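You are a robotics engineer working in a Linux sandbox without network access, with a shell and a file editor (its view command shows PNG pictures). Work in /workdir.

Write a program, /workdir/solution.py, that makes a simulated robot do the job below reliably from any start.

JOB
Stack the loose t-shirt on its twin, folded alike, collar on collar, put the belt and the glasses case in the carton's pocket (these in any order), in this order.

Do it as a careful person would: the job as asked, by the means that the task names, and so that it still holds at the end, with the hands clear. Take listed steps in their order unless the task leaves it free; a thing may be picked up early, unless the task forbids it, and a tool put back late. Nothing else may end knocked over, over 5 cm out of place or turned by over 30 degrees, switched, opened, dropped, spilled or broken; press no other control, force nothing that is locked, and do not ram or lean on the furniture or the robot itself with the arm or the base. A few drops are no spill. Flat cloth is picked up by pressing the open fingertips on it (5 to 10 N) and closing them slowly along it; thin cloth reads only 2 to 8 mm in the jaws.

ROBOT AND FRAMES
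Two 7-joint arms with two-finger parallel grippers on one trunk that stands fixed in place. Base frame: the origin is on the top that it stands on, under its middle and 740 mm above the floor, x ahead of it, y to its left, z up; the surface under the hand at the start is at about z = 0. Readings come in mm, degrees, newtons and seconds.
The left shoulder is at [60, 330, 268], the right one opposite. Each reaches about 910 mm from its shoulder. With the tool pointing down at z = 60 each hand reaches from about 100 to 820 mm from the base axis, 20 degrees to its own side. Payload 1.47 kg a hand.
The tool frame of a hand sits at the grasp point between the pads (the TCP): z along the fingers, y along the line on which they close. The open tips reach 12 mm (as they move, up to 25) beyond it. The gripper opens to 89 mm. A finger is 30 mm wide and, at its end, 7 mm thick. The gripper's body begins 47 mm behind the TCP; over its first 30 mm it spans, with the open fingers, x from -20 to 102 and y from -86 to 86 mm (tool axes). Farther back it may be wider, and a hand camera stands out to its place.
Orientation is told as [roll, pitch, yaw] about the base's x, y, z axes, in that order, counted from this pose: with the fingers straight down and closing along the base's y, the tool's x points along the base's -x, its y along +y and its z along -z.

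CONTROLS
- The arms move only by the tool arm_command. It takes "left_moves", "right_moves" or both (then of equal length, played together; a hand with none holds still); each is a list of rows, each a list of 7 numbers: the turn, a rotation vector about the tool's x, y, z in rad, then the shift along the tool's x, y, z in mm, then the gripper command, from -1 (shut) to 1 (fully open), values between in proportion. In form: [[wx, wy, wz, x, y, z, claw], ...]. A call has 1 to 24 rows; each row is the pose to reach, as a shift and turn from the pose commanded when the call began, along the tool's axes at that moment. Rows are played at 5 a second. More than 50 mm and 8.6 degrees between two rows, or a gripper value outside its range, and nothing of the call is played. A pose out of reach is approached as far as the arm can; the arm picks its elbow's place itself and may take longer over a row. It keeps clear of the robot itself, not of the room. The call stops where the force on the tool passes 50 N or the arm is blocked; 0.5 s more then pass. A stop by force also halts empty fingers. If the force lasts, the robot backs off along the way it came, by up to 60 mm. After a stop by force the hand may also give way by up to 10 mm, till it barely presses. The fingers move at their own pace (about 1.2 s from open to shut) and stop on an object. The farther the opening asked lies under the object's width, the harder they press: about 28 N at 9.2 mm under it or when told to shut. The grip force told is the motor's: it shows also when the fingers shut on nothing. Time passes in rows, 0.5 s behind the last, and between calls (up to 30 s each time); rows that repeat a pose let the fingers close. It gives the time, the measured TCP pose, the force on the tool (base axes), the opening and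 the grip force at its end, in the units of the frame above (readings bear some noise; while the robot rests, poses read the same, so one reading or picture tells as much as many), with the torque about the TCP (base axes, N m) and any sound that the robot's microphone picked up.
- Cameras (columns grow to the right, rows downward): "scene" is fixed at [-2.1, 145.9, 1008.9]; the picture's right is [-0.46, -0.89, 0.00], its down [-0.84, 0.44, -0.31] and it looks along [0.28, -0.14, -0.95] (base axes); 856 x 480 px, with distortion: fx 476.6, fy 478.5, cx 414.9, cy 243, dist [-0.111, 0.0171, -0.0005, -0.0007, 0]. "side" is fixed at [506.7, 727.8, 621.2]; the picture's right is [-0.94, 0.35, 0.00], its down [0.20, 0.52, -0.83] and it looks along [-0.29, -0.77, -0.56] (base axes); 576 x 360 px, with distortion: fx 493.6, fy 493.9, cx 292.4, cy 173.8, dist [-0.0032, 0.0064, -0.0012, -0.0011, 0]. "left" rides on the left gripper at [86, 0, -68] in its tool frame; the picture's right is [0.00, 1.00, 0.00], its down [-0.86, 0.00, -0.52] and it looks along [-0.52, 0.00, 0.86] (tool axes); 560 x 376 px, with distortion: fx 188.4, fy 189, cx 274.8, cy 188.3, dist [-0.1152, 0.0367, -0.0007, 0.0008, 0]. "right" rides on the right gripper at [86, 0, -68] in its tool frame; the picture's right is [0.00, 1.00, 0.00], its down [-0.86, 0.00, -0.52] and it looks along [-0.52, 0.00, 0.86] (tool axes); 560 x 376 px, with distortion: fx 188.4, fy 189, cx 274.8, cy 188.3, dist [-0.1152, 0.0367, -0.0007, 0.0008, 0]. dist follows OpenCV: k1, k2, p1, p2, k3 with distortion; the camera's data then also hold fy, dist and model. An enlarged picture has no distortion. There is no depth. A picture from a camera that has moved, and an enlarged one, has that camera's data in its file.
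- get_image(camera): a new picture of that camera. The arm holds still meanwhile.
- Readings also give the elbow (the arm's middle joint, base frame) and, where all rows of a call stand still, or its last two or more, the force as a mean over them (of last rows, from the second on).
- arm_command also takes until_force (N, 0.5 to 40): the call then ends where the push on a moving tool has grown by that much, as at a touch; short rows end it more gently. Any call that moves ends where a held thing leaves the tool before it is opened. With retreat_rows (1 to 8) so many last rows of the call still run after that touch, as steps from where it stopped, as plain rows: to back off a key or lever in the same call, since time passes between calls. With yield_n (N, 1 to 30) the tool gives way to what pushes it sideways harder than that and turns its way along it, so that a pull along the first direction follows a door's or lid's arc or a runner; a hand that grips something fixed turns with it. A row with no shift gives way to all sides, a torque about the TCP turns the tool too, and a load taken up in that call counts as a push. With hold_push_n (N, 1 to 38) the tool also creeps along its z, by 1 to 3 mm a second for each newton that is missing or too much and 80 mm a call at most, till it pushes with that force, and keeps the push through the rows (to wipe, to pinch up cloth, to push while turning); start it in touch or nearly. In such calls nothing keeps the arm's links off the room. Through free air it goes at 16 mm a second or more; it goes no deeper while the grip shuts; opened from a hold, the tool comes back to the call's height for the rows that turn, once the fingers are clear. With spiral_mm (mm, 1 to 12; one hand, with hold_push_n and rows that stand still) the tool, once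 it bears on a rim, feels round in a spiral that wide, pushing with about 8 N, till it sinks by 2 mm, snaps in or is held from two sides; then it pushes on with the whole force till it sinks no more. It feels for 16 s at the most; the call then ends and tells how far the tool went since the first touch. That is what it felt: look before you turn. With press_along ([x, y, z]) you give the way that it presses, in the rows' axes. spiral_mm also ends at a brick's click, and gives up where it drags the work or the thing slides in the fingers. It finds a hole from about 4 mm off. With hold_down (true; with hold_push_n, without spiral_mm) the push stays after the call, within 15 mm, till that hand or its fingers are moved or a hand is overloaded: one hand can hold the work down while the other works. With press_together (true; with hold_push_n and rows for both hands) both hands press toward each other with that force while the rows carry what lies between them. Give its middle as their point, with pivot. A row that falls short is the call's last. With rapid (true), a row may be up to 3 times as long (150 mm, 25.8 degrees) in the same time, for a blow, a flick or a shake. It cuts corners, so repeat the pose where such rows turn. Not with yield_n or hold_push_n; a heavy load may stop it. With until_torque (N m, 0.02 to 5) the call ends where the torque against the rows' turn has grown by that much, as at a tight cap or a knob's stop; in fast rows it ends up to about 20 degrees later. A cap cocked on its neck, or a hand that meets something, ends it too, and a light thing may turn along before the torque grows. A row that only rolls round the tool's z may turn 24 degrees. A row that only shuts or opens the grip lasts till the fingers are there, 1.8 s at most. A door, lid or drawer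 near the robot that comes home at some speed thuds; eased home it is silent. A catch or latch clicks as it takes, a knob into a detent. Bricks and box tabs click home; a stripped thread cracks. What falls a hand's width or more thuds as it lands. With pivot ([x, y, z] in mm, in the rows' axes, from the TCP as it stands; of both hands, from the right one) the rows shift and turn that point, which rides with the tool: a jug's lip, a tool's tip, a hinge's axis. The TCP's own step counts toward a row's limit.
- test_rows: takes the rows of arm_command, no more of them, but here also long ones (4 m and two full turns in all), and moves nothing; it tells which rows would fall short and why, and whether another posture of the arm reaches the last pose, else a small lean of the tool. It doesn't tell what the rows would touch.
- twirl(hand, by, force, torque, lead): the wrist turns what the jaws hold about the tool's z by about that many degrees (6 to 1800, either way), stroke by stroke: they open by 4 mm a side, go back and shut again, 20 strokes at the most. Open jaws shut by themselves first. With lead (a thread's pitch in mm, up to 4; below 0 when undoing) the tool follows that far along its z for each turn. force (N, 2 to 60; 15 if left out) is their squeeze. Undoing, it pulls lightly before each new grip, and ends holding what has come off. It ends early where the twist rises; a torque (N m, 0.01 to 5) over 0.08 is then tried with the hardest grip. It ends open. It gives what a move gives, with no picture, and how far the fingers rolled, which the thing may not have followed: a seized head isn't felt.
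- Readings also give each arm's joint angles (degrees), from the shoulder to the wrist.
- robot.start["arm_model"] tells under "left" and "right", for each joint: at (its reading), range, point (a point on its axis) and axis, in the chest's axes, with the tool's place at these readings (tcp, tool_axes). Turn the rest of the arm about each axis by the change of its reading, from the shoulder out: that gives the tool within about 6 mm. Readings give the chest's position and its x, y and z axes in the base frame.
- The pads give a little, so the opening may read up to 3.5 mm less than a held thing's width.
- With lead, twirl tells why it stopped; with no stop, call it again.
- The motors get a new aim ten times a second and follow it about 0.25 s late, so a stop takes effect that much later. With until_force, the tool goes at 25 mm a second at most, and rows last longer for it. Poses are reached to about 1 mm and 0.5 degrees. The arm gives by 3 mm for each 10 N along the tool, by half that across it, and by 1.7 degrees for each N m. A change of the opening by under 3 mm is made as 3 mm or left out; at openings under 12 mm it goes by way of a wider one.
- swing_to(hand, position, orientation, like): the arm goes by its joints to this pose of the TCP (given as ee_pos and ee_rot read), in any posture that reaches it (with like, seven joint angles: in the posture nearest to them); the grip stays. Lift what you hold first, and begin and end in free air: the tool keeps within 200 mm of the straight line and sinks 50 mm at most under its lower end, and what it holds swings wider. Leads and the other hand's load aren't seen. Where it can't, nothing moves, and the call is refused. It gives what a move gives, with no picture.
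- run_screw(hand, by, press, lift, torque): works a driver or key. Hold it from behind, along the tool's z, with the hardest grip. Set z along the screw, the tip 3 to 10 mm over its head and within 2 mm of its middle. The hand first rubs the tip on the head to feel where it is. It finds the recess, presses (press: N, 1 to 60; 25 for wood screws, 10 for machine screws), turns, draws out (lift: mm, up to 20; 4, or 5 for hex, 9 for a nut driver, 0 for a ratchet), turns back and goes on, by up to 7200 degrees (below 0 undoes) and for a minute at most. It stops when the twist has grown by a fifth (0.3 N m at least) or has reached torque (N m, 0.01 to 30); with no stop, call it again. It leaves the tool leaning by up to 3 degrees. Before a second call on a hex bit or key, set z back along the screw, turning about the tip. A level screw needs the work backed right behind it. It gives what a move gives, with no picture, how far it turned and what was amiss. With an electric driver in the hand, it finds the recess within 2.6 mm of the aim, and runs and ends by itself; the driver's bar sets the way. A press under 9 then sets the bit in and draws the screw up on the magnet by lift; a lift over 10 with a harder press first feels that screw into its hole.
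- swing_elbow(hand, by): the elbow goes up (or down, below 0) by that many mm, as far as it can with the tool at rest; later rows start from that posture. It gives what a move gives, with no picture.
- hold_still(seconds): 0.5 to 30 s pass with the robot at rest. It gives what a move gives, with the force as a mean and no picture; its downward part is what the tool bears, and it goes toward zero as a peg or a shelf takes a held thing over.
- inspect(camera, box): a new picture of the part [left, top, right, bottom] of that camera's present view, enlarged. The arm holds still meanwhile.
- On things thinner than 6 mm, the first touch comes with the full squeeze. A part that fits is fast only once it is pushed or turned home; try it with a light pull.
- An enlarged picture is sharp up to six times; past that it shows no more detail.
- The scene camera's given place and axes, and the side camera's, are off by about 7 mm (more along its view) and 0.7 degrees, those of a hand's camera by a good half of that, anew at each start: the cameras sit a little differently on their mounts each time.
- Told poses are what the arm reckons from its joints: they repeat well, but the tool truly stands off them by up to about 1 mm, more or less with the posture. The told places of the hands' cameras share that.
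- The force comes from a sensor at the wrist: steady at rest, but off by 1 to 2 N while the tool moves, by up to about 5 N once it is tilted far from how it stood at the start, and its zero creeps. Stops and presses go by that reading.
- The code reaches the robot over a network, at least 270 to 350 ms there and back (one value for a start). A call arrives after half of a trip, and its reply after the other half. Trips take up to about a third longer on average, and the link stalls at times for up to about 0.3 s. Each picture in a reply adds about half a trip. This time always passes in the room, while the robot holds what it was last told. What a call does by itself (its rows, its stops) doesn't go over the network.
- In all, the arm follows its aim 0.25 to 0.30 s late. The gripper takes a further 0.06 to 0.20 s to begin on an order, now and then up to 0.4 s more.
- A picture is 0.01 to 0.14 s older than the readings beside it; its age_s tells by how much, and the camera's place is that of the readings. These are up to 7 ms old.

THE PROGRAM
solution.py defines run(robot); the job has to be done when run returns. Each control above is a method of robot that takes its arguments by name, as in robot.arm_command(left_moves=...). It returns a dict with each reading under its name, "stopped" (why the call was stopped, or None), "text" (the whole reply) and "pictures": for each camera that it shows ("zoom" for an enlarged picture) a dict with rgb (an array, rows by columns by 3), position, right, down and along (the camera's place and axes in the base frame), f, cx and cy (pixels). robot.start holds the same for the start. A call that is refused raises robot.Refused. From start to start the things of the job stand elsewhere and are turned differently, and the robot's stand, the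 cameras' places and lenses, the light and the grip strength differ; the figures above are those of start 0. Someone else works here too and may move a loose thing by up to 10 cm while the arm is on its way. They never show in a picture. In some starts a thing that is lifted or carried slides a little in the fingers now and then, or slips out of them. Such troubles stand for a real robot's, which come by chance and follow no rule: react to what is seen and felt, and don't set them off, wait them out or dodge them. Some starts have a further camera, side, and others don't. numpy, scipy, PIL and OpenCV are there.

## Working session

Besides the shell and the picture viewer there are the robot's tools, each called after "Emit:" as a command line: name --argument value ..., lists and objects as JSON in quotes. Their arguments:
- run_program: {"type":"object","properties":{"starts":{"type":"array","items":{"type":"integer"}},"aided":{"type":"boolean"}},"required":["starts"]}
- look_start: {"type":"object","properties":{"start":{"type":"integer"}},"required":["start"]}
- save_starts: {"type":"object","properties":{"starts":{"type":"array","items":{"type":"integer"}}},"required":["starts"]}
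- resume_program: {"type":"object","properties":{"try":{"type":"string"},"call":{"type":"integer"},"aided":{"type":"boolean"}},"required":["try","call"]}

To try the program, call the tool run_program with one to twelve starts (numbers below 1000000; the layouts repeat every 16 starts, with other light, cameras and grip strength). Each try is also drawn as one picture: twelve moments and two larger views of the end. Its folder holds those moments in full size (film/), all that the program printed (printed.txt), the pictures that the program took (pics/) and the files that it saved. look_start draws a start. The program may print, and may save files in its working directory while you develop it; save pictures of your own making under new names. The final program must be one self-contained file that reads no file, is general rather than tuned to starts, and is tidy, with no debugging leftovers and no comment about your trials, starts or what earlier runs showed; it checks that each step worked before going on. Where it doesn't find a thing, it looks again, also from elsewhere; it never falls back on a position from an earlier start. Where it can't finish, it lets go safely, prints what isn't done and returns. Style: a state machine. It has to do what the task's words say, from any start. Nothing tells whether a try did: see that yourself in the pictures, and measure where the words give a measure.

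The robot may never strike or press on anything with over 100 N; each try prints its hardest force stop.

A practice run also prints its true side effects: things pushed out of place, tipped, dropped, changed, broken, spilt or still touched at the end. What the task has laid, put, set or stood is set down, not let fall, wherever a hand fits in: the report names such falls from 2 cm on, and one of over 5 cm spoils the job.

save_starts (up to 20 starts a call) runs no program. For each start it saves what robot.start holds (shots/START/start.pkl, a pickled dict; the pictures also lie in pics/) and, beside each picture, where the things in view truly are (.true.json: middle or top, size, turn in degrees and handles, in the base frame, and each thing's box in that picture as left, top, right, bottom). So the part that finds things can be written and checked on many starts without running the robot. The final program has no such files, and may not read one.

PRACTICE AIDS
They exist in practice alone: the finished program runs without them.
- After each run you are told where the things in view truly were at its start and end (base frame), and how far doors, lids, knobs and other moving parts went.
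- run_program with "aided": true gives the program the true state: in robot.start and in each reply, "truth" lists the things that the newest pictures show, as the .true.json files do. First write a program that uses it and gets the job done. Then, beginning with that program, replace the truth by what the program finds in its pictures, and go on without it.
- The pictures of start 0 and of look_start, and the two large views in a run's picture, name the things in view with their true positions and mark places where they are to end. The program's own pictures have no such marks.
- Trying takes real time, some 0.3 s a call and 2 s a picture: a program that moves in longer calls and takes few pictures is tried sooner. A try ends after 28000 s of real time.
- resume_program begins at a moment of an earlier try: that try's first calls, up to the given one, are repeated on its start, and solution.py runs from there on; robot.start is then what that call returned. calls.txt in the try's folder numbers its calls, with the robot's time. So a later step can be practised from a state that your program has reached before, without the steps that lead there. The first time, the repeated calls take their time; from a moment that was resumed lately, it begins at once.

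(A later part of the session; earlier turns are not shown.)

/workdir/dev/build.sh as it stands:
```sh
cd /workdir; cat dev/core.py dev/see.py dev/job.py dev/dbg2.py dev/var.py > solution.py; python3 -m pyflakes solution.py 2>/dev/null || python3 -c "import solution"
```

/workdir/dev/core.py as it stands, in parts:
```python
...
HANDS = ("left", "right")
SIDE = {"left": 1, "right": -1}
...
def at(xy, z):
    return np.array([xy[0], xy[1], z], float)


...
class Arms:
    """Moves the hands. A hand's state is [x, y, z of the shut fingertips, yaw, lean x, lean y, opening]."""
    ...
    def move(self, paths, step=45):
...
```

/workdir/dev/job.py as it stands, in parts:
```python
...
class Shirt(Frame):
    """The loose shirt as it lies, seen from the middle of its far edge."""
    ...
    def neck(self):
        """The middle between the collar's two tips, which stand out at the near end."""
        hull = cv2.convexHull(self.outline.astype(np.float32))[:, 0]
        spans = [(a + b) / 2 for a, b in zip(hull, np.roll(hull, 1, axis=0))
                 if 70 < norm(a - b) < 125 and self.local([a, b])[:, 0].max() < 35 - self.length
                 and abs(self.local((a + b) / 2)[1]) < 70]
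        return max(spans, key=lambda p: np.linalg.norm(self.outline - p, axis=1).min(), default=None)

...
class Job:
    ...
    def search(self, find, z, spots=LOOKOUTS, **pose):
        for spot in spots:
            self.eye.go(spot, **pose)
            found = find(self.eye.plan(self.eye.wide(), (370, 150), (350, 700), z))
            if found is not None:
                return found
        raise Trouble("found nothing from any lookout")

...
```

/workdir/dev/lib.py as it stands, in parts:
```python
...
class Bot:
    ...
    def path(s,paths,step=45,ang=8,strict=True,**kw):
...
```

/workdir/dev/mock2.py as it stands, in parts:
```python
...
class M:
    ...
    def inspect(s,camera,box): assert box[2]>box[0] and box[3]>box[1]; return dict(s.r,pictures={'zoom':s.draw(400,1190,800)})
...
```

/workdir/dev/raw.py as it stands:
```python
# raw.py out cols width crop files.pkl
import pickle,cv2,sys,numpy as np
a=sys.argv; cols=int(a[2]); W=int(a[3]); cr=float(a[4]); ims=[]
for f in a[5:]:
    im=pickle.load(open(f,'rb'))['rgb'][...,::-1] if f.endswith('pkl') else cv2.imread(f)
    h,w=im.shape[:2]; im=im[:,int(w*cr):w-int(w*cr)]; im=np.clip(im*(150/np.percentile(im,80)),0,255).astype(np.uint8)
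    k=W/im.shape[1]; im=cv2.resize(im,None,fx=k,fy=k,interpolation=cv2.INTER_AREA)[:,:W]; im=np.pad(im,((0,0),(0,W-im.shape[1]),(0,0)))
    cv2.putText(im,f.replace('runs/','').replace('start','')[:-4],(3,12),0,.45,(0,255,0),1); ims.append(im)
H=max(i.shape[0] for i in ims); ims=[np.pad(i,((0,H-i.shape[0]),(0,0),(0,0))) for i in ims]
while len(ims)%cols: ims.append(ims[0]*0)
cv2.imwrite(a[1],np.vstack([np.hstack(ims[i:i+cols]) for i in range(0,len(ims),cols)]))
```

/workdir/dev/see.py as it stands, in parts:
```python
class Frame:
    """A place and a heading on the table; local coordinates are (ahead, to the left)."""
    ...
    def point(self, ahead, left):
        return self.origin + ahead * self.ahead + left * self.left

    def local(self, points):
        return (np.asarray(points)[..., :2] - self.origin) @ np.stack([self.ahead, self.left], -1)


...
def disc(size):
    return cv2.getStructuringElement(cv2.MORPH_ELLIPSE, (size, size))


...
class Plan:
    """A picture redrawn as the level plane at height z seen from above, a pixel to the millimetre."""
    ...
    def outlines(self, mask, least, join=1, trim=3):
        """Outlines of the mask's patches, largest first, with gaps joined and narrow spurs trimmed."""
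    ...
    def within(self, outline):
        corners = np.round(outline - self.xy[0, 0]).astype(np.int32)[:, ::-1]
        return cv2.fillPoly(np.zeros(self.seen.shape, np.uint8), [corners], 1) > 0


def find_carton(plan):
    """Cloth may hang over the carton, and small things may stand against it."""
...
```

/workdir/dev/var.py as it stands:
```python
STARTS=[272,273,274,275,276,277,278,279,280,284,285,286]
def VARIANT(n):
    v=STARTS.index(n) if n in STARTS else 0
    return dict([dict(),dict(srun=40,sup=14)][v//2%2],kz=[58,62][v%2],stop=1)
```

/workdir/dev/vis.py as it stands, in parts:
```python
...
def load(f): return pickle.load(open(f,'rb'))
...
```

```bash
cd /workdir; cat > dev/st.py <<'E'
import sys,re,glob
run=sys.argv[1]
for d in sorted(glob.glob(f'runs/{run}_start*'),key=lambda d:int(d.split('start')[1])):
    L=open(d+'/log.txt').read(); f=lambda t:re.sub(r'\.\d','',t).replace(', ',',')
    op=re.findall(r'== lift_strip\n(?:.*\n){3}\d+ push .*? o([\d.]+) .*? o([\d.]+)',L)
    print(d.split('start')[1],' '.join(a+'x'+b for a,b in re.findall(r'shirt \w+ .* L (\d+).* W (\d+)',L)[3:]),op[-1:],' | '.join(f(t) for t in re.findall(r'stack over (.*sail .*?\])',L)),'tips',[f(t) for t in re.findall(r'tips (.*)',L)][-1:],'top',*re.findall(r'pic p\d+_check_stack .*,(\d+)\]\n',L),[t[:70] for t in re.findall(r'TROUBLE (.*)',L)] or '')
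E
python3 dev/st.py 024; L=""; for s in 272 273 274 275 276 277 278 279 280 284 285 286; do L="$L $(ls runs/024_start$s/p*_half.pkl | tail -1) $(ls runs/024_start$s/p*_curl.pkl | tail -1) $(ls runs/024_start$s/p*_check_stack.pkl | tail -1)  $(ls runs/024_start$s/p*_side1.pkl | tail -1)"; done; python3 dev/raw.py v/a.png 8 240 0.17 $L
```

```text
272 431x253 434x171 [('6.7', '6.1')] [[6,6],[-5,2]] sail [10,-1] | [[5,6],[2,4]] sail [6,-2] tips ['[113,-2]'] top 63 59 
273 436x243 433x179 433x179 [('6.5', '7.2')] [[13,13],[-6,-4]] sail [20,5] | [[14,8],[-8,1]] sail [20,-1] tips ['[124,-1]'] top 65 60 
274 433x257 436x186 [('6.8', '6.8')] [[8,1],[-8,-0]] sail [11,3] | [[9,2],[-3,0]] sail [13,2] tips ['[119,2]'] top 59 56 
275 430x257 438x180 [('6.5', '7.5')] [[2,1],[3,26]] sail [5,4] | [[6,3],[0,26]] sail [7,2] tips ['[113,-2]'] top 64 57 
276 433x247 431x179 [('7.1', '6.8')] [[-0,4],[-4,-2]] sail [11,9] | [[12,1],[-1,-3]] sail [9,6] tips ['[122,1]'] top 74 63 
277 427x259 431x175 [('7.6', '7.1')] [[10,-2],[-3,26]] sail [11,3] | [[10,0],[-2,26]] sail [12,1] tips ['[118,2]'] top 60 56 
278 440x250 436x178 [('6.4', '7.2')] [[11,5],[-0,2]] sail [12,8] | [[12,4],[-0,1]] sail [11,7] tips ['[121,3]'] top 58 56 
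279 428x248 437x179 [('6.4', '6.4')] [[4,0],[-1,5]] sail [3,12] | [[2,4],[4,6]] sail [2,9] tips ['[109,3]'] top 66 57 
280 435x257 432x178 432x179 [('6.5', '6.8')] [[14,-7],[-5,2]] sail [8,11] | [[11,-6],[-4,7]] sail [10,10] tips ['[121,3]'] top 62 55 
284 435x264 436x183 [('6.1', '7.6')] [[0,1],[7,4]] sail [0,-2] | [[2,1],[8,5]] sail [0,-3] tips ['[109,2]'] top 60 56 
285 437x255 438x176 [('6.5', '6.5')] [[5,-0],[-4,15]] sail [7,3] | [[6,-0],[1,16]] sail [7,2] tips ['[114,4]'] top 62 59 
286 432x257 433x180 433x180 [('6.8', '7.2')] [[23,0],[-5,17]] sail [22,4] | [[25,2],[-7,17]] sail [24,3] tips ['[128,6]'] top 65 59 
```

View /workdir/v/a.png

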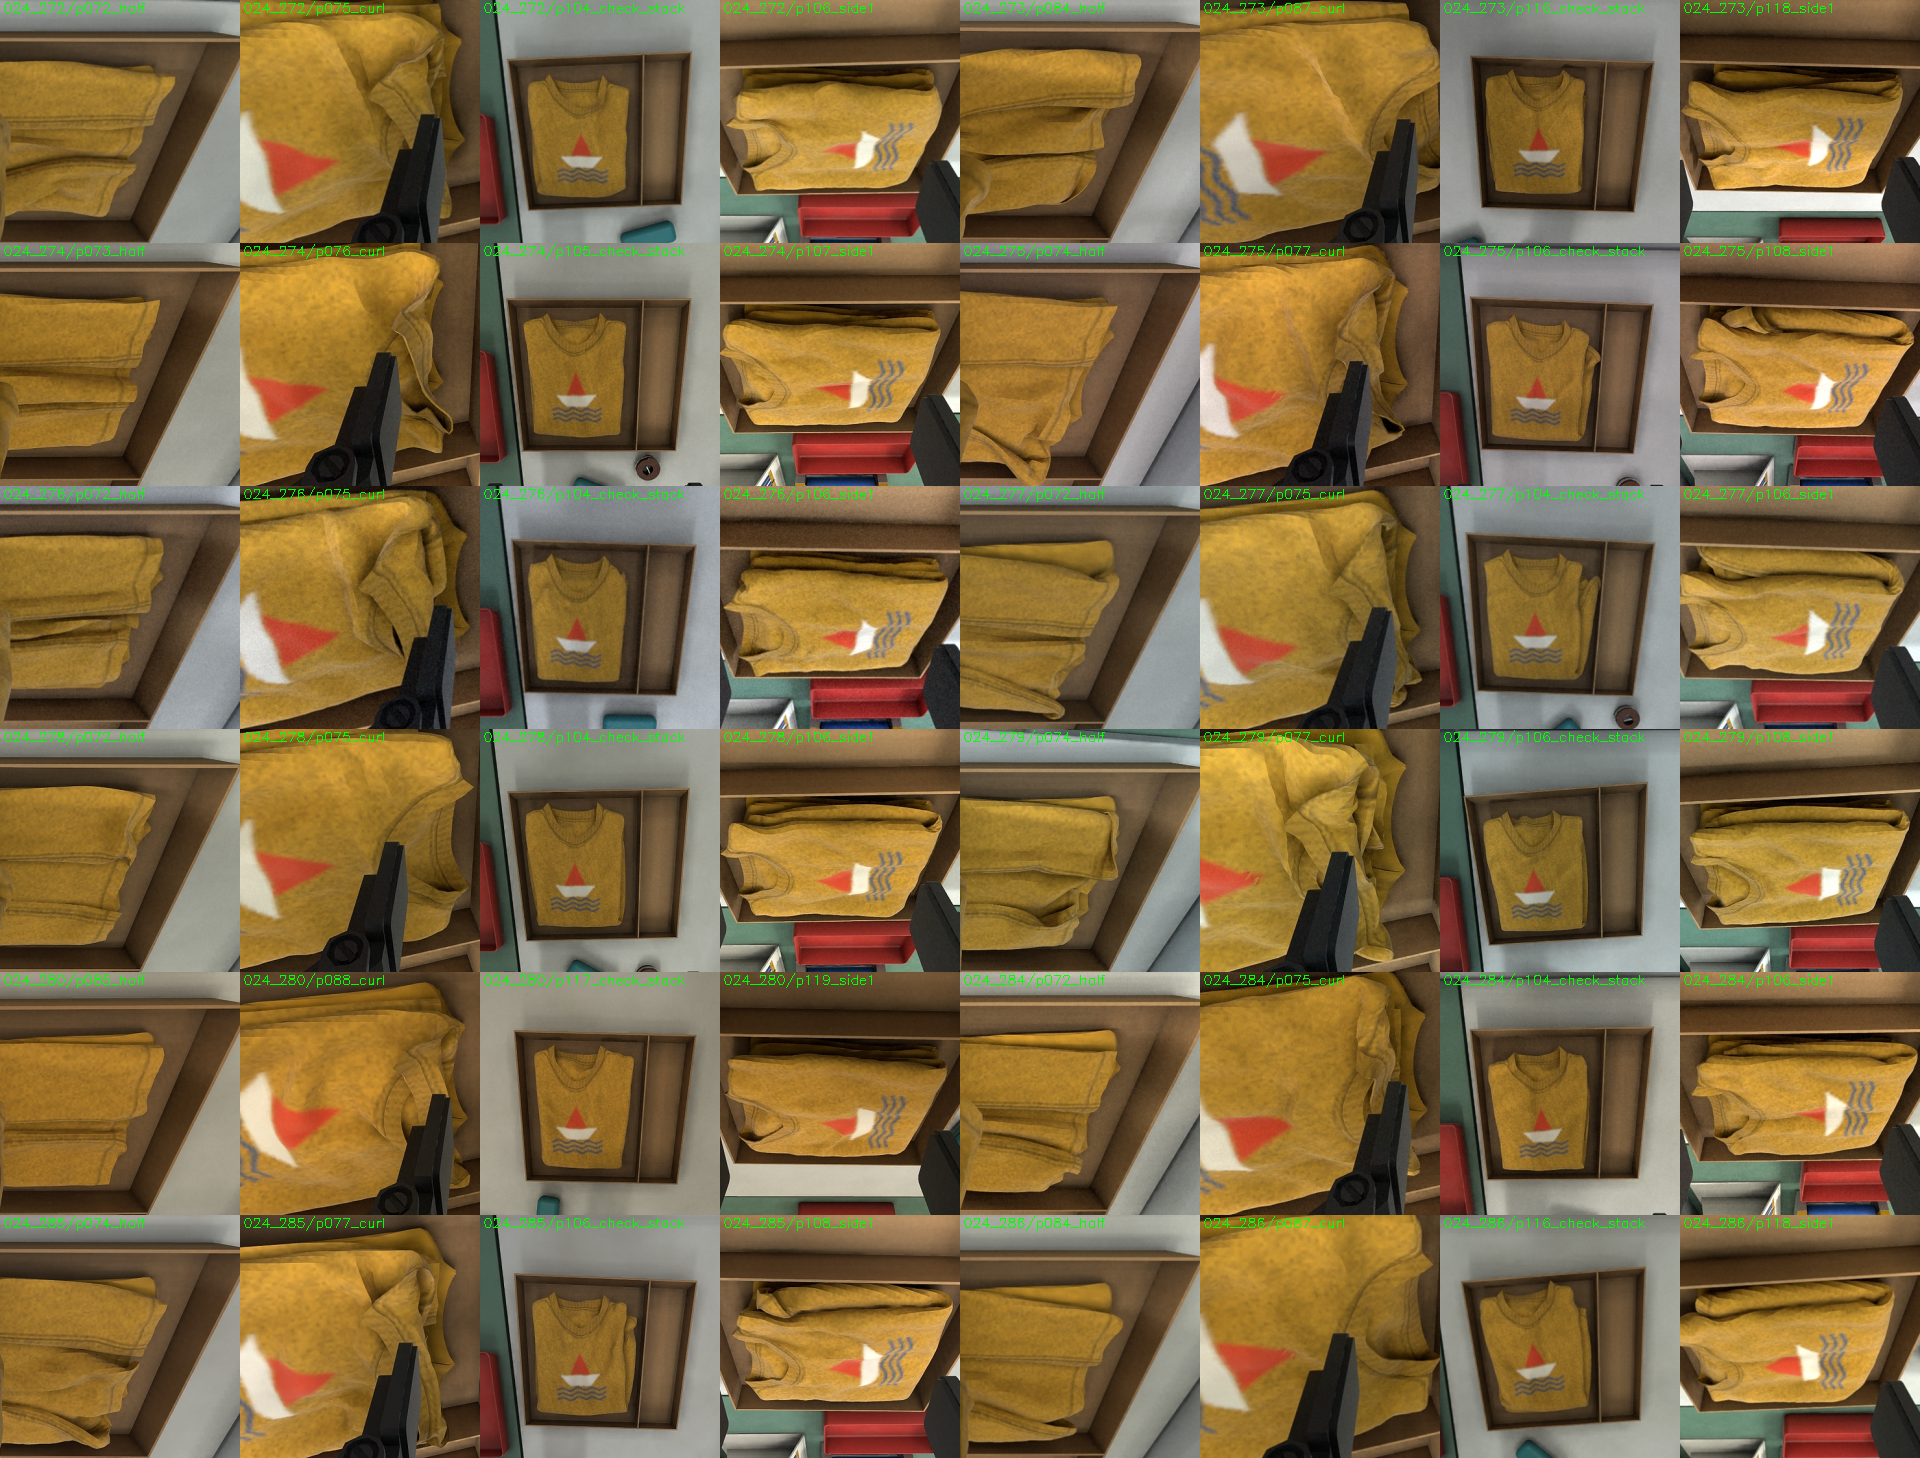

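```bash
cd /workdir; ls runs/024_start275/film; grep -A9 "== lift_strip" runs/024_start275/log.txt | cut -c1-200;  L=""; for s in 275 277 285 286 278 284; do L="$L $(ls runs/024_start$s/p*_read_shirt.pkl | tail -1)"; done; python3 dev/raw.py v/a.png 6 300 0.3 $L
```

```text
00_0s.png
01_19s.png
02_40s.png
03_59s.png
04_76s.png
05_100s.png
06_124s.png
07_151s.png
08_179s.png
09_200s.png
10_239s.png
11_268s.png
== lift_strip
67 swing t=170 l[224,48,174] F[0,0,0] o87.5 j[16,-33,42,149,25,59,131]
68 swing t=173 r[231,-203,175] F[-1,0,0] o26.5 j[-9,-60,40,160,32,82,93]
69 arm_c t=176 l[224,-13,36] F[-1,-1,0] o55.5 j[4,11,58,147,-20,29,170] r[228,-144,36] F[-1,0,0] o56.5 j[8,-23,50,171,38,30,112]
70 push t=179 l[253,-14,28] F[-2,-1,10] o6.5 j[7,15,51,144,-26,29,171] r[257,-142,29] F[-1,0,9] o7.5 j[0,-15,52,168,31,24,111]
71 arm_c t=184 l[479,-5,478] F[0,-1,0] o6.0 j[12,24,45,50,-19,107,139] r[484,-139,479] F[0,0,0] o6.5 j[-9,8,39,67,-5,107,116]
== lay_strip
72 arm_c t=189 l[555,338,474] F[0,-1,0] o6.0 j[-30,16,40,59,-11,109,94] r[542,197,470] F[0,1,0] o6.5 j[26,34,42,50,-28,69,150]
73 arm_c t=193 l[341,345,245] F[0,0,0] o6.0 j[-34,-43,25,147,17,74,68] r[338,214,246] F[-1,0,0] o6.5 j[33,34,43,76,-23,79,168]
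74 pic p074_half []
```

View /workdir/v/a.png

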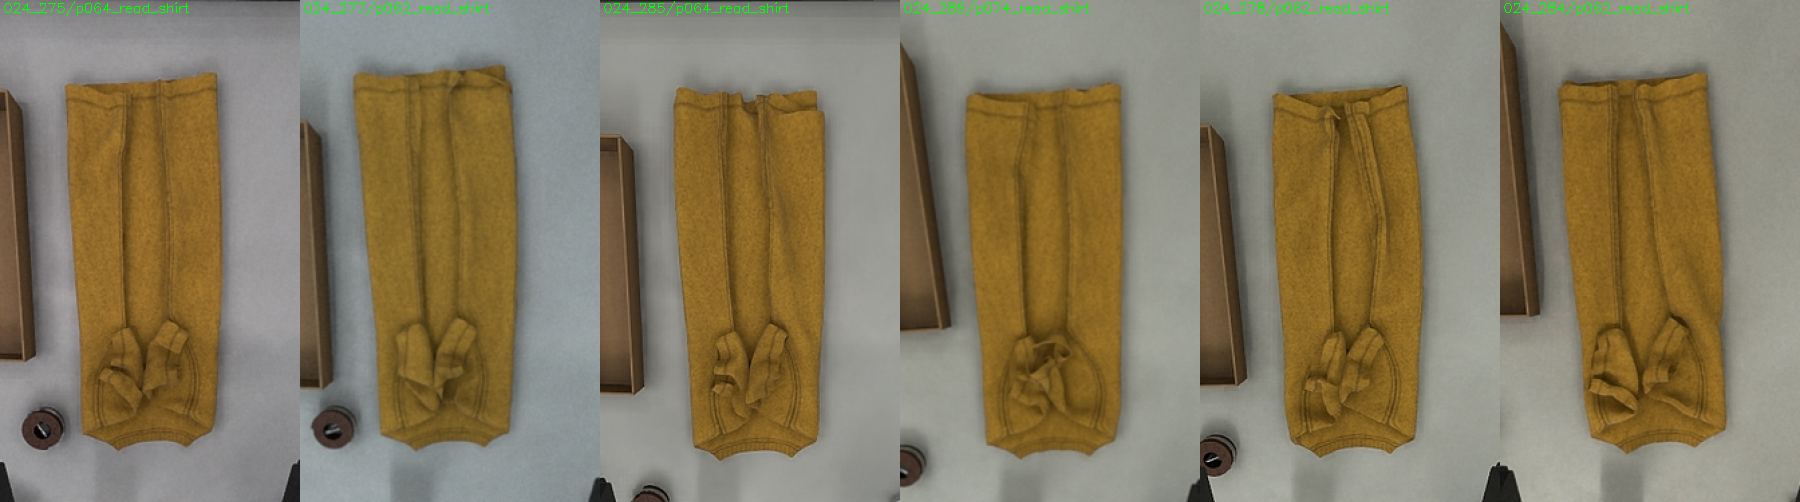

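```bash
cd /workdir; cat > dev/e15.py <<'E'

def LOG(*a): pass
def run(robot):
    import pickle
    try:
        arms=Arms(robot); twin=Frame(TW[:2],TW[2]); n=[0]
        def over(h,ahead,z,y=0,lean=0,ap=66): return dict(tip=at(twin.point(ahead,SIDE[h]*ap+y),z),yaw=twin.angle-90*SIDE[h],lean=lean*twin.ahead)
        def go(*way,step=25): arms.move({h:[over(h,*p) for p in way] for h in HANDS},step)
        def snap(cams=HANDS):
            for c in cams:
                im=robot.inspect(camera=c,box=[175,60,385,300])['pictures']['zoom']['rgb']; cv2.imwrite('s%02d_%s.png'%(n[0],c),im[...,::-1])
            n[0]+=1
        EXP(arms,go,snap,robot)
    except Exception as e: print('EXC',repr(e))
E
cat > dev/x.py <<'E'
TW=(458,277,-2)
def EXP(arms,go,snap,robot):
    snap()
    go(*[(96,445)]*10); snap()
    go((96,415)); snap()
    go((96,400)); snap()
    go((71,374)); snap()
    go((46,348)); snap()
    go((-24,298)); snap()
E
cat dev/core.py dev/see.py dev/e15.py dev/x.py > solution.py; sed -n 68,76p runs/024_start275/calls.txt | cut -c1-100
```

```text
68 173.3 s swing_to
69 175.7 s arm_command
70 179.1 s arm_command
71 183.6 s arm_command
72 189.3 s arm_command
73 193.4 s arm_command
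74 193.8 s inspect
75 197.3 s arm_command
76 200.2 s arm_command
```

Emit:
resume_program --try "024_start275" --call 71

```text
start 275: the program ran to its end; ended at 204 s after 20 calls; force stops 0; side effects: ret tee is still touched; picture: runs/025_start275/film.png
truly, at the start (base frame, mm): yellow t-shirt middle [456.0, -105.0, 30.0], its own corners (two of the hem, then the upper outer ends) [[419.0, -113.0, 7.0], [446.0, -121.0, 1.0], [495.0, -200.0, 1.0], [448.0, -1.0, 1.0]], the middle of its top edge [503.0, -88.0, 1.0], 21% lying open; belt middle [217.0, 68.0, 13.0], turned 11.0 degrees; carton's pocket top [457.0, 115.0, 4.0], turned -91.0 degrees; glasses case middle [80.0, 150.0, 18.0], turned -31.0 degrees; folded yellow t-shirt middle [458.0, 277.0, 14.0], turned -92.0 degrees; returns carton middle [460.0, 234.0, 23.0], turned -91.0 degrees; scrap tray middle [328.0, 517.0, 20.0], turned -90.0 degrees
truly, at the end (base frame, mm): yellow t-shirt middle [472.0, 277.0, 164.0], its own corners (two of the hem, then the upper outer ends) [[597.0, 292.0, 21.0], [577.0, 246.0, 26.0], [455.0, 197.0, 218.0], [484.0, 344.0, 248.0]], the middle of its top edge [424.0, 273.0, 295.0], 19% lying open; belt middle [217.0, 68.0, 13.0], turned 11.0 degrees; carton's pocket top [457.0, 115.0, 4.0], turned -91.0 degrees; glasses case middle [80.0, 150.0, 18.0], turned -31.0 degrees; returns carton middle [460.0, 234.0, 23.0], turned -91.0 degrees; folded yellow t-shirt middle [458.0, 277.0, 14.0], turned -92.0 degrees; scrap tray middle [328.0, 517.0, 20.0], turned -90.0 degrees; blue roller middle [348.0, 654.0, 40.0], turned -90.0 degrees
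```

```bash
cd /workdir; python3 dev/raw.py v/a.png 7 270 0 runs/025_start275/s0*_left.png runs/025_start275/s0*_right.png
```

```text
(no output)
```

View /workdir/v/a.png

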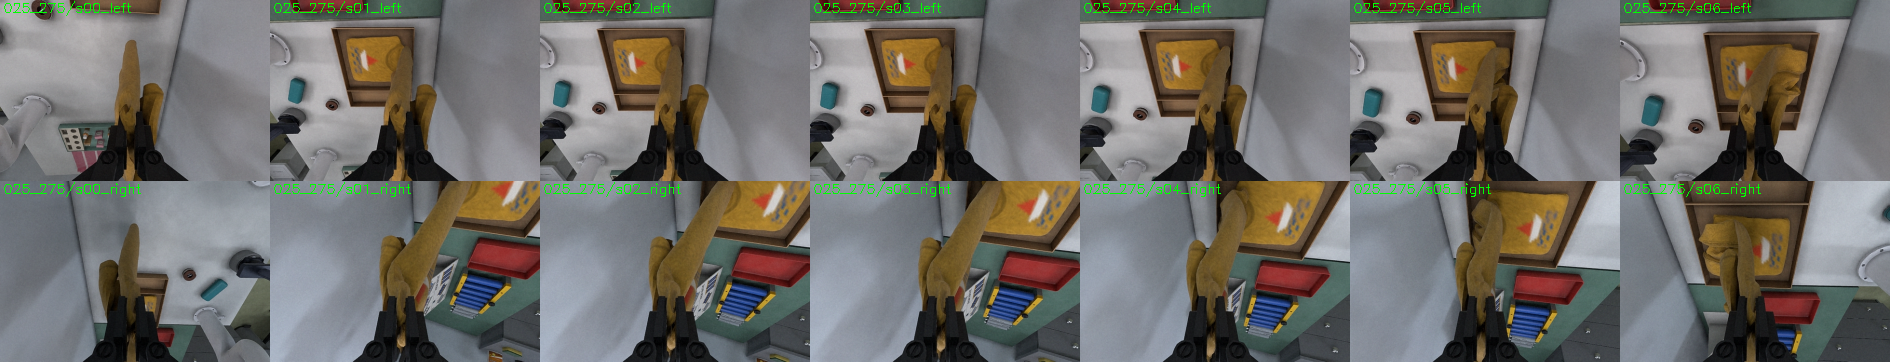

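```bash
cd /workdir; python3 - <<'E'
import cv2,numpy as np
R=[]
for c in('left','right'):
    r=[]
    for i in(1,3,4,5,6):
        im=cv2.imread(f'runs/025_start275/s0{i}_{c}.png'); h,w=im.shape[:2]
        im=im[0:int(h*.7),int(w*.25):int(w*.8)]; r.append(cv2.resize(im,(380,int(380*im.shape[0]/im.shape[1])),interpolation=cv2.INTER_AREA))
    R.append(np.hstack(r))
print(h,w); cv2.imwrite('v/a.png',np.vstack(R))
E
```

```text
375 560
```

View /workdir/v/a.png

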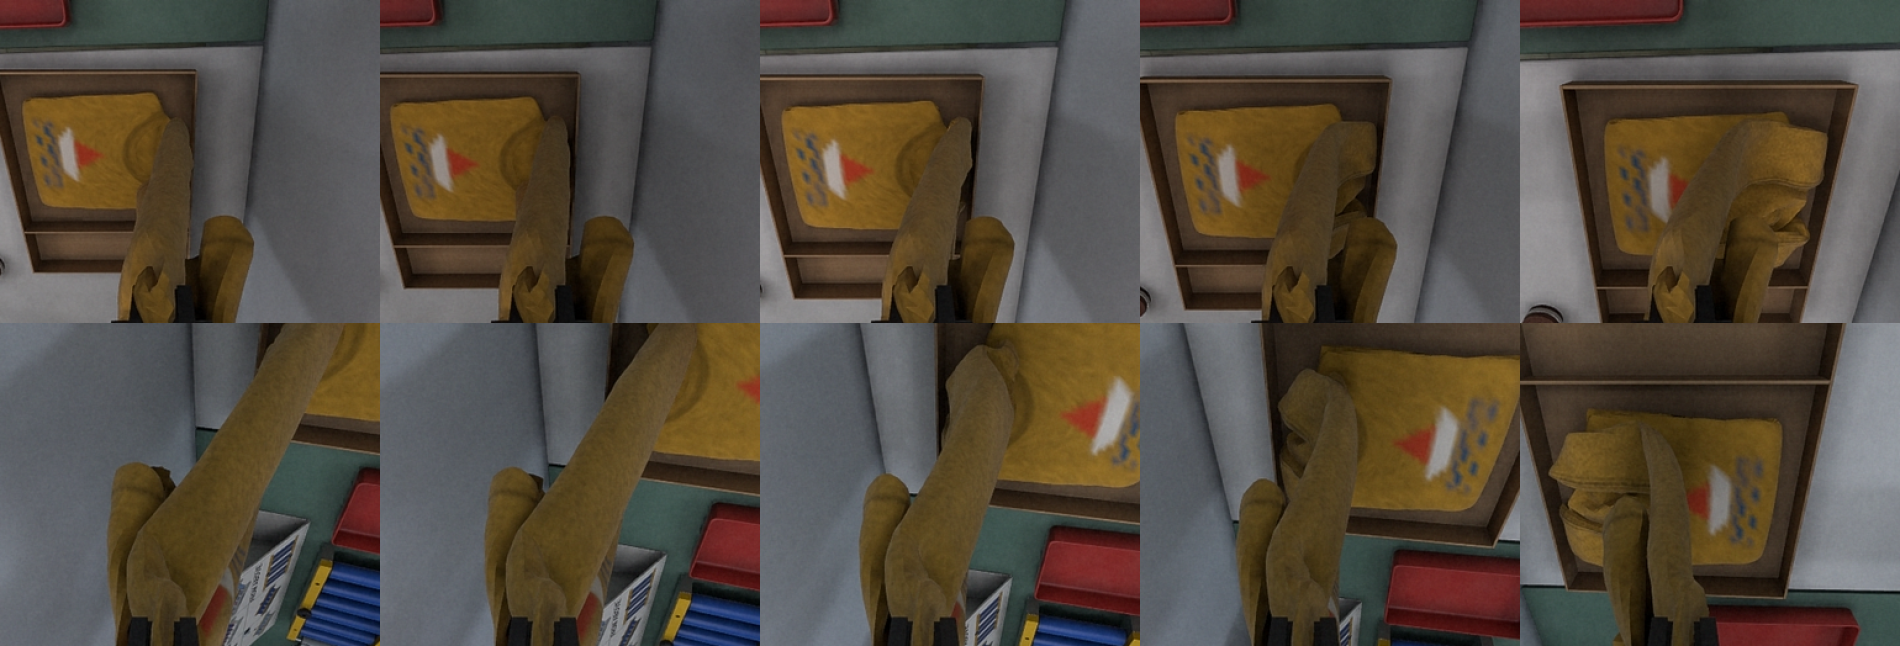

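```bash
cd /workdir; cat > dev/x.py <<'E'
TW=(458,277,-2)
def EXP(arms,go,snap,robot):
    A=[(96,400),(46,348),(-24,298),(-114,288),(-118,216)]
    B=[(80,402),(30,388),(-30,358),(-85,318),(-114,288),(-118,216)]
    for i,way in enumerate([A,B,A,B,A,B]):
        go(*[(way[0][0],445)]*10); go(*way)
        for c in HANDS:
            box=[230,20,480,230] if c=='left' else [70,20,320,230]
            cv2.imwrite('s%02d_%s.png'%(i,c),robot.inspect(camera=c,box=box)['pictures']['zoom']['rgb'][...,::-1])
        if i<5: go((-60,300),(40,400),(60,450),(40,450,-200),step=45)
E
cat dev/core.py dev/see.py dev/e15.py dev/x.py > solution.py
```

```text
(no output)
```

Emit:
resume_program --try "024_start275" --call 71

```text
start 275: the program ran to its end; ended at 267 s after 29 calls; force stops 0; side effects: ret tee is still touched; picture: runs/026_start275/film.png
truly, at the start (base frame, mm): yellow t-shirt middle [456.0, -105.0, 30.0], its own corners (two of the hem, then the upper outer ends) [[419.0, -113.0, 7.0], [446.0, -121.0, 1.0], [495.0, -200.0, 1.0], [448.0, -1.0, 1.0]], the middle of its top edge [503.0, -88.0, 1.0], 21% lying open; belt middle [217.0, 68.0, 13.0], turned 11.0 degrees; carton's pocket top [457.0, 115.0, 4.0], turned -91.0 degrees; glasses case middle [80.0, 150.0, 18.0], turned -31.0 degrees; folded yellow t-shirt middle [458.0, 277.0, 14.0], turned -92.0 degrees; returns carton middle [460.0, 234.0, 23.0], turned -91.0 degrees; scrap tray middle [328.0, 517.0, 20.0], turned -90.0 degrees
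truly, at the end (base frame, mm): yellow t-shirt middle [380.0, 281.0, 100.0], its own corners (two of the hem, then the upper outer ends) [[537.0, 300.0, 38.0], [533.0, 236.0, 42.0], [363.0, 215.0, 125.0], [392.0, 338.0, 162.0]], the middle of its top edge [327.0, 278.0, 209.0], 26% lying open; belt middle [217.0, 68.0, 13.0], turned 11.0 degrees; carton's pocket top [457.0, 115.0, 4.0], turned -91.0 degrees; glasses case middle [80.0, 150.0, 18.0], turned -31.0 degrees; returns carton middle [460.0, 234.0, 23.0], turned -91.0 degrees; folded yellow t-shirt middle [458.0, 277.0, 14.0], turned -92.0 degrees; scrap tray middle [328.0, 517.0, 20.0], turned -90.0 degrees; blue roller middle [348.0, 654.0, 40.0], turned -90.0 degrees; blue roller middle [348.0, 706.0, 40.0], turned -90.0 degrees
```

```bash
cd /workdir; python3 dev/raw.py v/a.png 6 310 0.1 runs/026_start275/s0*_left.png runs/026_start275/s0*_right.png
```

```text
(no output)
```

View /workdir/v/a.png

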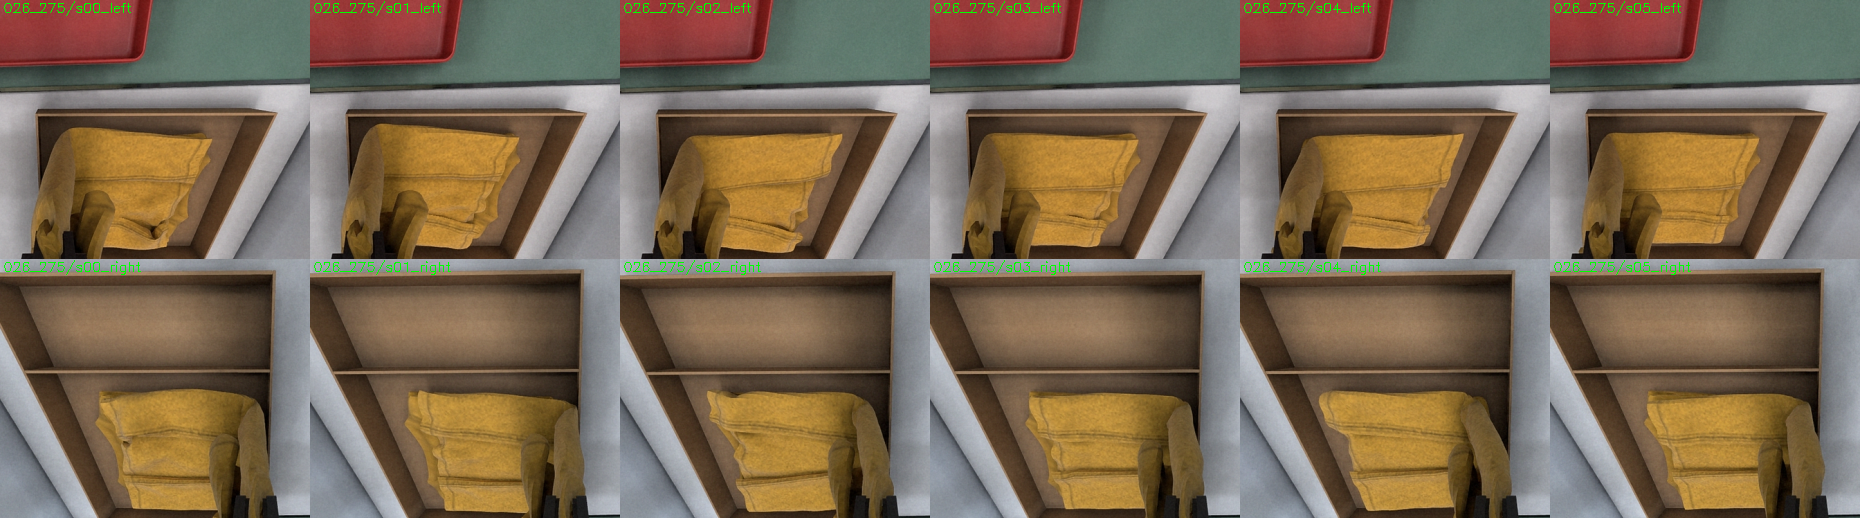

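```bash
cd /workdir; sh dev/build.sh; cat > dev/halfchk.py <<'E'
import sys,glob,pickle,re,numpy as np
sys.path.insert(0,'/workdir'); import solution as S
def cam(p):
    sh=S.at(S.Frame((0,0),p['yaw']).point(*p['bias'][:2]),p['bias'][2]); return dict(p,position=np.array(p['position'])-sh)
for run in sys.argv[1:]:
  out=[]
  for d in sorted(glob.glob(f'runs/{run}_start*')):
    L=open(d+'/log.txt').read(); tw=eval(re.search(r'bias \[.*?\] (\[.*?\]) ',L)[1])
    h=sorted(glob.glob(d+'/p*_half.pkl'))[0]; f=[x for x in sorted(glob.glob(d+'/p*_fetch_carton.pkl')) if x<h][-1]
    p=pickle.load(open(f,'rb')); P=S.Plan(cam(p),p['white'],np.array(p['position'][:2]),(260,260),45); c=S.find_carton(P)
    twin=S.Frame(c.point(*tw),c.angle)
    p=pickle.load(open(h,'rb')); P=S.Plan(cam(p),p['white'],twin.origin+(40,0),(150,170),32)
    o=twin.local(P.outlines(P.shirt,8000)[0]); o=o[o[:,0]>10]
    fin=re.findall(r'stack over (.*?) sail',L)[0]; fin=eval(fin)
    out.append('%s L%4d R%4d hem%4d | %3d %3d'%(d[-3:],o[:,1].max(),-o[:,1].min(),o[:,0].max(),fin[0][1],fin[1][1]))
  for i in range(0,len(out),3): print('   '.join(out[i:i+3]))
E
python3 dev/halfchk.py 022 023 024
```

```text
236 L 101 R  93 hem 109 |  16  10   237 L 112 R 105 hem 118 |  24  17   240 L 102 R  85 hem 113 |  12   4
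241 L  94 R 140 hem 157 |  22  27   242 L  92 R  87 hem 109 |  13  -2   243 L  98 R  87 hem 112 |   4   6
244 L  91 R 102 hem 104 |  14  13   245 L  92 R  81 hem 104 |   8  -1   246 L 101 R 127 hem 153 |  24  26
247 L 111 R  90 hem  99 |  18  14   248 L  91 R  84 hem 112 |   0   0   251 L  94 R  89 hem 114 |   0  20
256 L  92 R 130 hem 151 |   0   9   257 L  94 R 106 hem 104 |  -6   2   258 L  94 R 114 hem 121 |  -1  -3
259 L  93 R 128 hem 111 |   1  11   260 L  91 R 117 hem 101 |  -3   4   261 L  95 R 125 hem 110 |   2   2
262 L 108 R 136 hem 109 |  23  27   263 L  92 R 114 hem 112 |   1  20   264 L  94 R  83 hem 112 |   7  -7
265 L 104 R  96 hem 132 |   9   3   266 L  94 R 108 hem 114 |   6   4   267 L  98 R  74 hem  97 |  -6   3
272 L  95 R  86 hem 106 |   6   2   273 L 102 R  84 hem 105 |  13  -4   274 L  92 R 119 hem 106 |   1   0
275 L  90 R 151 hem  96 |   1  26   276 L  96 R  78 hem  96 |   4  -2   277 L  94 R 109 hem  98 |  -2  26
278 L  96 R  91 hem 102 |   5   2   279 L  95 R 103 hem 113 |   0   5   280 L  92 R  90 hem 101 |  -7   2
284 L  91 R 131 hem  97 |   1   4   285 L  93 R 123 hem 102 |   0  15   286 L  94 R 131 hem 107 |   0  17
```

```bash
cd /workdir; cat > dev/curlchk.py <<'E'
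import sys,glob,pickle,re,numpy as np,cv2
sys.path.insert(0,'/workdir'); import solution as S
def cam(p):
    sh=S.at(S.Frame((0,0),p['yaw']).point(*p['bias'][:2]),p['bias'][2]); return dict(p,position=np.array(p['position'])-sh)
out=[]
for run in sys.argv[1:]:
  for d in sorted(glob.glob(f'runs/{run}_start*')):
    L=open(d+'/log.txt').read(); tw=eval(re.search(r'bias \[.*?\] (\[.*?\]) ',L)[1])
    for f in sorted(glob.glob(d+'/p*_check_stack.pkl')):
        top=int(re.search(f.split('/')[-1][:-4]+r' .*,(\d+)\]\n',L)[1])
        p=pickle.load(open(f,'rb')); P=S.Plan(cam(p),p['white'],np.array(p['position'][:2]),(260,260),45); c=S.find_carton(P)
        if c is None: continue
        twin=S.Frame(c.point(*tw),c.angle); o=P.outlines(P.shirt,20000)[0]; ins=cv2.erode(P.within(o).astype(np.uint8),S.disc(9))>0
        sail=twin.local(P.xy[P.sail&ins].mean(0)); loc=twin.local(P.xy)-sail
        ref=np.median(P.light[ins&P.shirt]); z=ins&(loc[...,0]>45)&(np.abs(loc[...,1])<70)
        if z.sum()<100: continue
        n=S.Shirt(P,o,twin.angle+180).neck(); t=None if n is None else twin.local(n)-sail
        lo=twin.local(o)-sail; sh=[lo[np.abs(lo[:,1]-s*65)<8,0].max() if (np.abs(lo[:,1]-s*65)<8).any() else 0 for s in(1,-1)]
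        out.append((top,'%s_%s top%3d dark%4d tips%s sh%3d %3d'%(d[-3:],f.split('/')[-1][1:4],top,(P.light[z]/ref<0.6).sum(),' -- ' if t is None else '%4d'%t[0],*sh)))
out=[o[1] for o in sorted(out)]; n=-(-len(out)//3)
for i in range(n): print(' | '.join(out[i::n]))
E
python3 dev/curlchk.py 022 023 024
```

```text
259_113 top 53 dark  69 tips 128 sh119 121 | 237_103 top 60 dark  27 tips 127 sh115 117 | 258_119 top 68 dark   0 tips  93 sh 78  92
265_118 top 54 dark  84 tips 122 sh121 112 | 258_092 top 60 dark 117 tips 127 sh116 120 | 267_096 top 68 dark 197 tips 127 sh122 121
256_118 top 55 dark  72 tips 108 sh104 107 | 261_111 top 60 dark  91 tips  93 sh 78  93 | 261_089 top 69 dark  69 tips  78 sh 65  80
280_117 top 55 dark  86 tips 129 sh121 125 | 265_091 top 60 dark  43 tips 128 sh122 113 | 266_084 top 69 dark  60 tips 129 sh120 129
236_101 top 56 dark  67 tips 125 sh120 120 | 273_116 top 60 dark 129 tips 122 sh116 114 | 257_089 top 70 dark  90 tips 125 sh118 114
244_101 top 56 dark   4 tips 124 sh120 116 | 277_080 top 60 dark  22 tips 124 sh117 114 | 264_089 top 70 dark 191 tips 114 sh112 114
259_086 top 56 dark  68 tips 127 sh119 120 | 284_080 top 60 dark 133 tips 126 sh115 121 | 264_103 top 70 dark 154 tips 114 sh112 114
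259_091 top 56 dark  62 tips 127 sh118 121 | 245_074 top 61 dark  32 tips 126 sh118 119 | 266_089 top 70 dark  26 tips 125 sh115 126
265_096 top 56 dark  90 tips 119 sh116 110 | 247_101 top 61 dark  45 tips 126 sh117 122 | 240_073 top 71 dark 135 tips 116 sh106 114
274_105 top 56 dark  49 tips 124 sh120 117 | 256_091 top 61 dark 111 tips 119 sh114 112 | 241_114 top 72 dark 302 tips --  sh113 118
277_104 top 56 dark  13 tips 125 sh119 116 | 257_101 top 61 dark 101 tips 124 sh117 110 | 243_076 top 72 dark  39 tips 114 sh107 112
278_104 top 56 dark  57 tips 128 sh121 120 | 257_096 top 62 dark 109 tips 125 sh119 112 | 251_090 top 72 dark 147 tips --  sh109 111
284_104 top 56 dark 169 tips 126 sh116 121 | 260_084 top 62 dark 102 tips 124 sh112 115 | 241_086 top 73 dark 366 tips --  sh105 105
245_102 top 57 dark   9 tips 124 sh117 119 | 265_077 top 62 dark  69 tips 130 sh125 114 | 258_078 top 73 dark 144 tips --  sh110 121
256_096 top 57 dark  79 tips 104 sh100 103 | 266_111 top 62 dark  22 tips 127 sh118 127 | 276_080 top 74 dark 338 tips 115 sh106 111
260_111 top 57 dark  39 tips --  sh 98  95 | 280_093 top 62 dark  72 tips 132 sh122 126 | 267_089 top 75 dark 253 tips 118 sh121 101
264_130 top 57 dark  85 tips 128 sh118 124 | 285_082 top 62 dark  28 tips 124 sh118 113 | 236_073 top 77 dark 336 tips --  sh110 109
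275_106 top 57 dark  36 tips 125 sh118 115 | 260_077 top 63 dark  94 tips 124 sh111 114 | 246_101 top 78 dark 283 tips 114 sh 99 121
279_106 top 57 dark  93 tips 125 sh120 119 | 260_089 top 63 dark  50 tips  98 sh 92  92 | 247_073 top 78 dark 280 tips --  sh 97 108
257_123 top 58 dark  56 tips 122 sh113 116 | 272_080 top 63 dark  41 tips 121 sh119 108 | 248_091 top 78 dark 177 tips 112 sh108 112
264_108 top 58 dark  96 tips 128 sh117 125 | 276_104 top 63 dark  43 tips 130 sh121 122 | 263_077 top 78 dark  55 tips --  sh 93  66
267_123 top 58 dark 340 tips 100 sh 99  96 | 243_104 top 64 dark  19 tips 114 sh104 115 | 246_073 top 79 dark 202 tips 112 sh 97 119
278_080 top 58 dark  74 tips 126 sh119 117 | 261_084 top 64 dark  92 tips 110 sh 99 116 | 256_077 top 79 dark 527 tips --  sh103 104
242_073 top 59 dark  51 tips 126 sh118 115 | 275_082 top 64 dark  67 tips 122 sh116 111 | 267_101 top 79 dark 489 tips  77 sh 72  75
242_101 top 59 dark  10 tips 130 sh119 114 | 237_075 top 65 dark 164 tips --  sh 96 105 | 258_097 top 81 dark   5 tips  83 sh 70  82
244_073 top 59 dark  11 tips 124 sh122 115 | 248_119 top 65 dark  90 tips --  sh105 121 | 266_077 top 81 dark 462 tips 116 sh110 116
259_079 top 59 dark  88 tips 127 sh119 116 | 261_077 top 65 dark 106 tips --  sh108 121 | 263_084 top 90 dark 191 tips 173 sh173 163
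262_077 top 59 dark  52 tips 122 sh110 119 | 273_092 top 65 dark 114 tips 120 sh113 113 | 263_089 top 98 dark  81 tips 165 sh170 159
272_104 top 59 dark  23 tips 124 sh121 112 | 286_092 top 65 dark  79 tips 123 sh110 119 | 263_111 top100 dark  60 tips 164 sh169 159
274_081 top 59 dark  56 tips 124 sh120 117 | 240_101 top 66 dark 152 tips 119 sh106 119 | 262_111 top103 dark   0 tips 168 sh185 160
285_106 top 59 dark  35 tips 126 sh120 117 | 279_082 top 66 dark 146 tips 124 sh120 118 | 262_089 top106 dark  48 tips --  sh184 167
286_116 top 59 dark  62 tips 123 sh111 120 | 251_118 top 68 dark 332 tips 114 sh113 115
```

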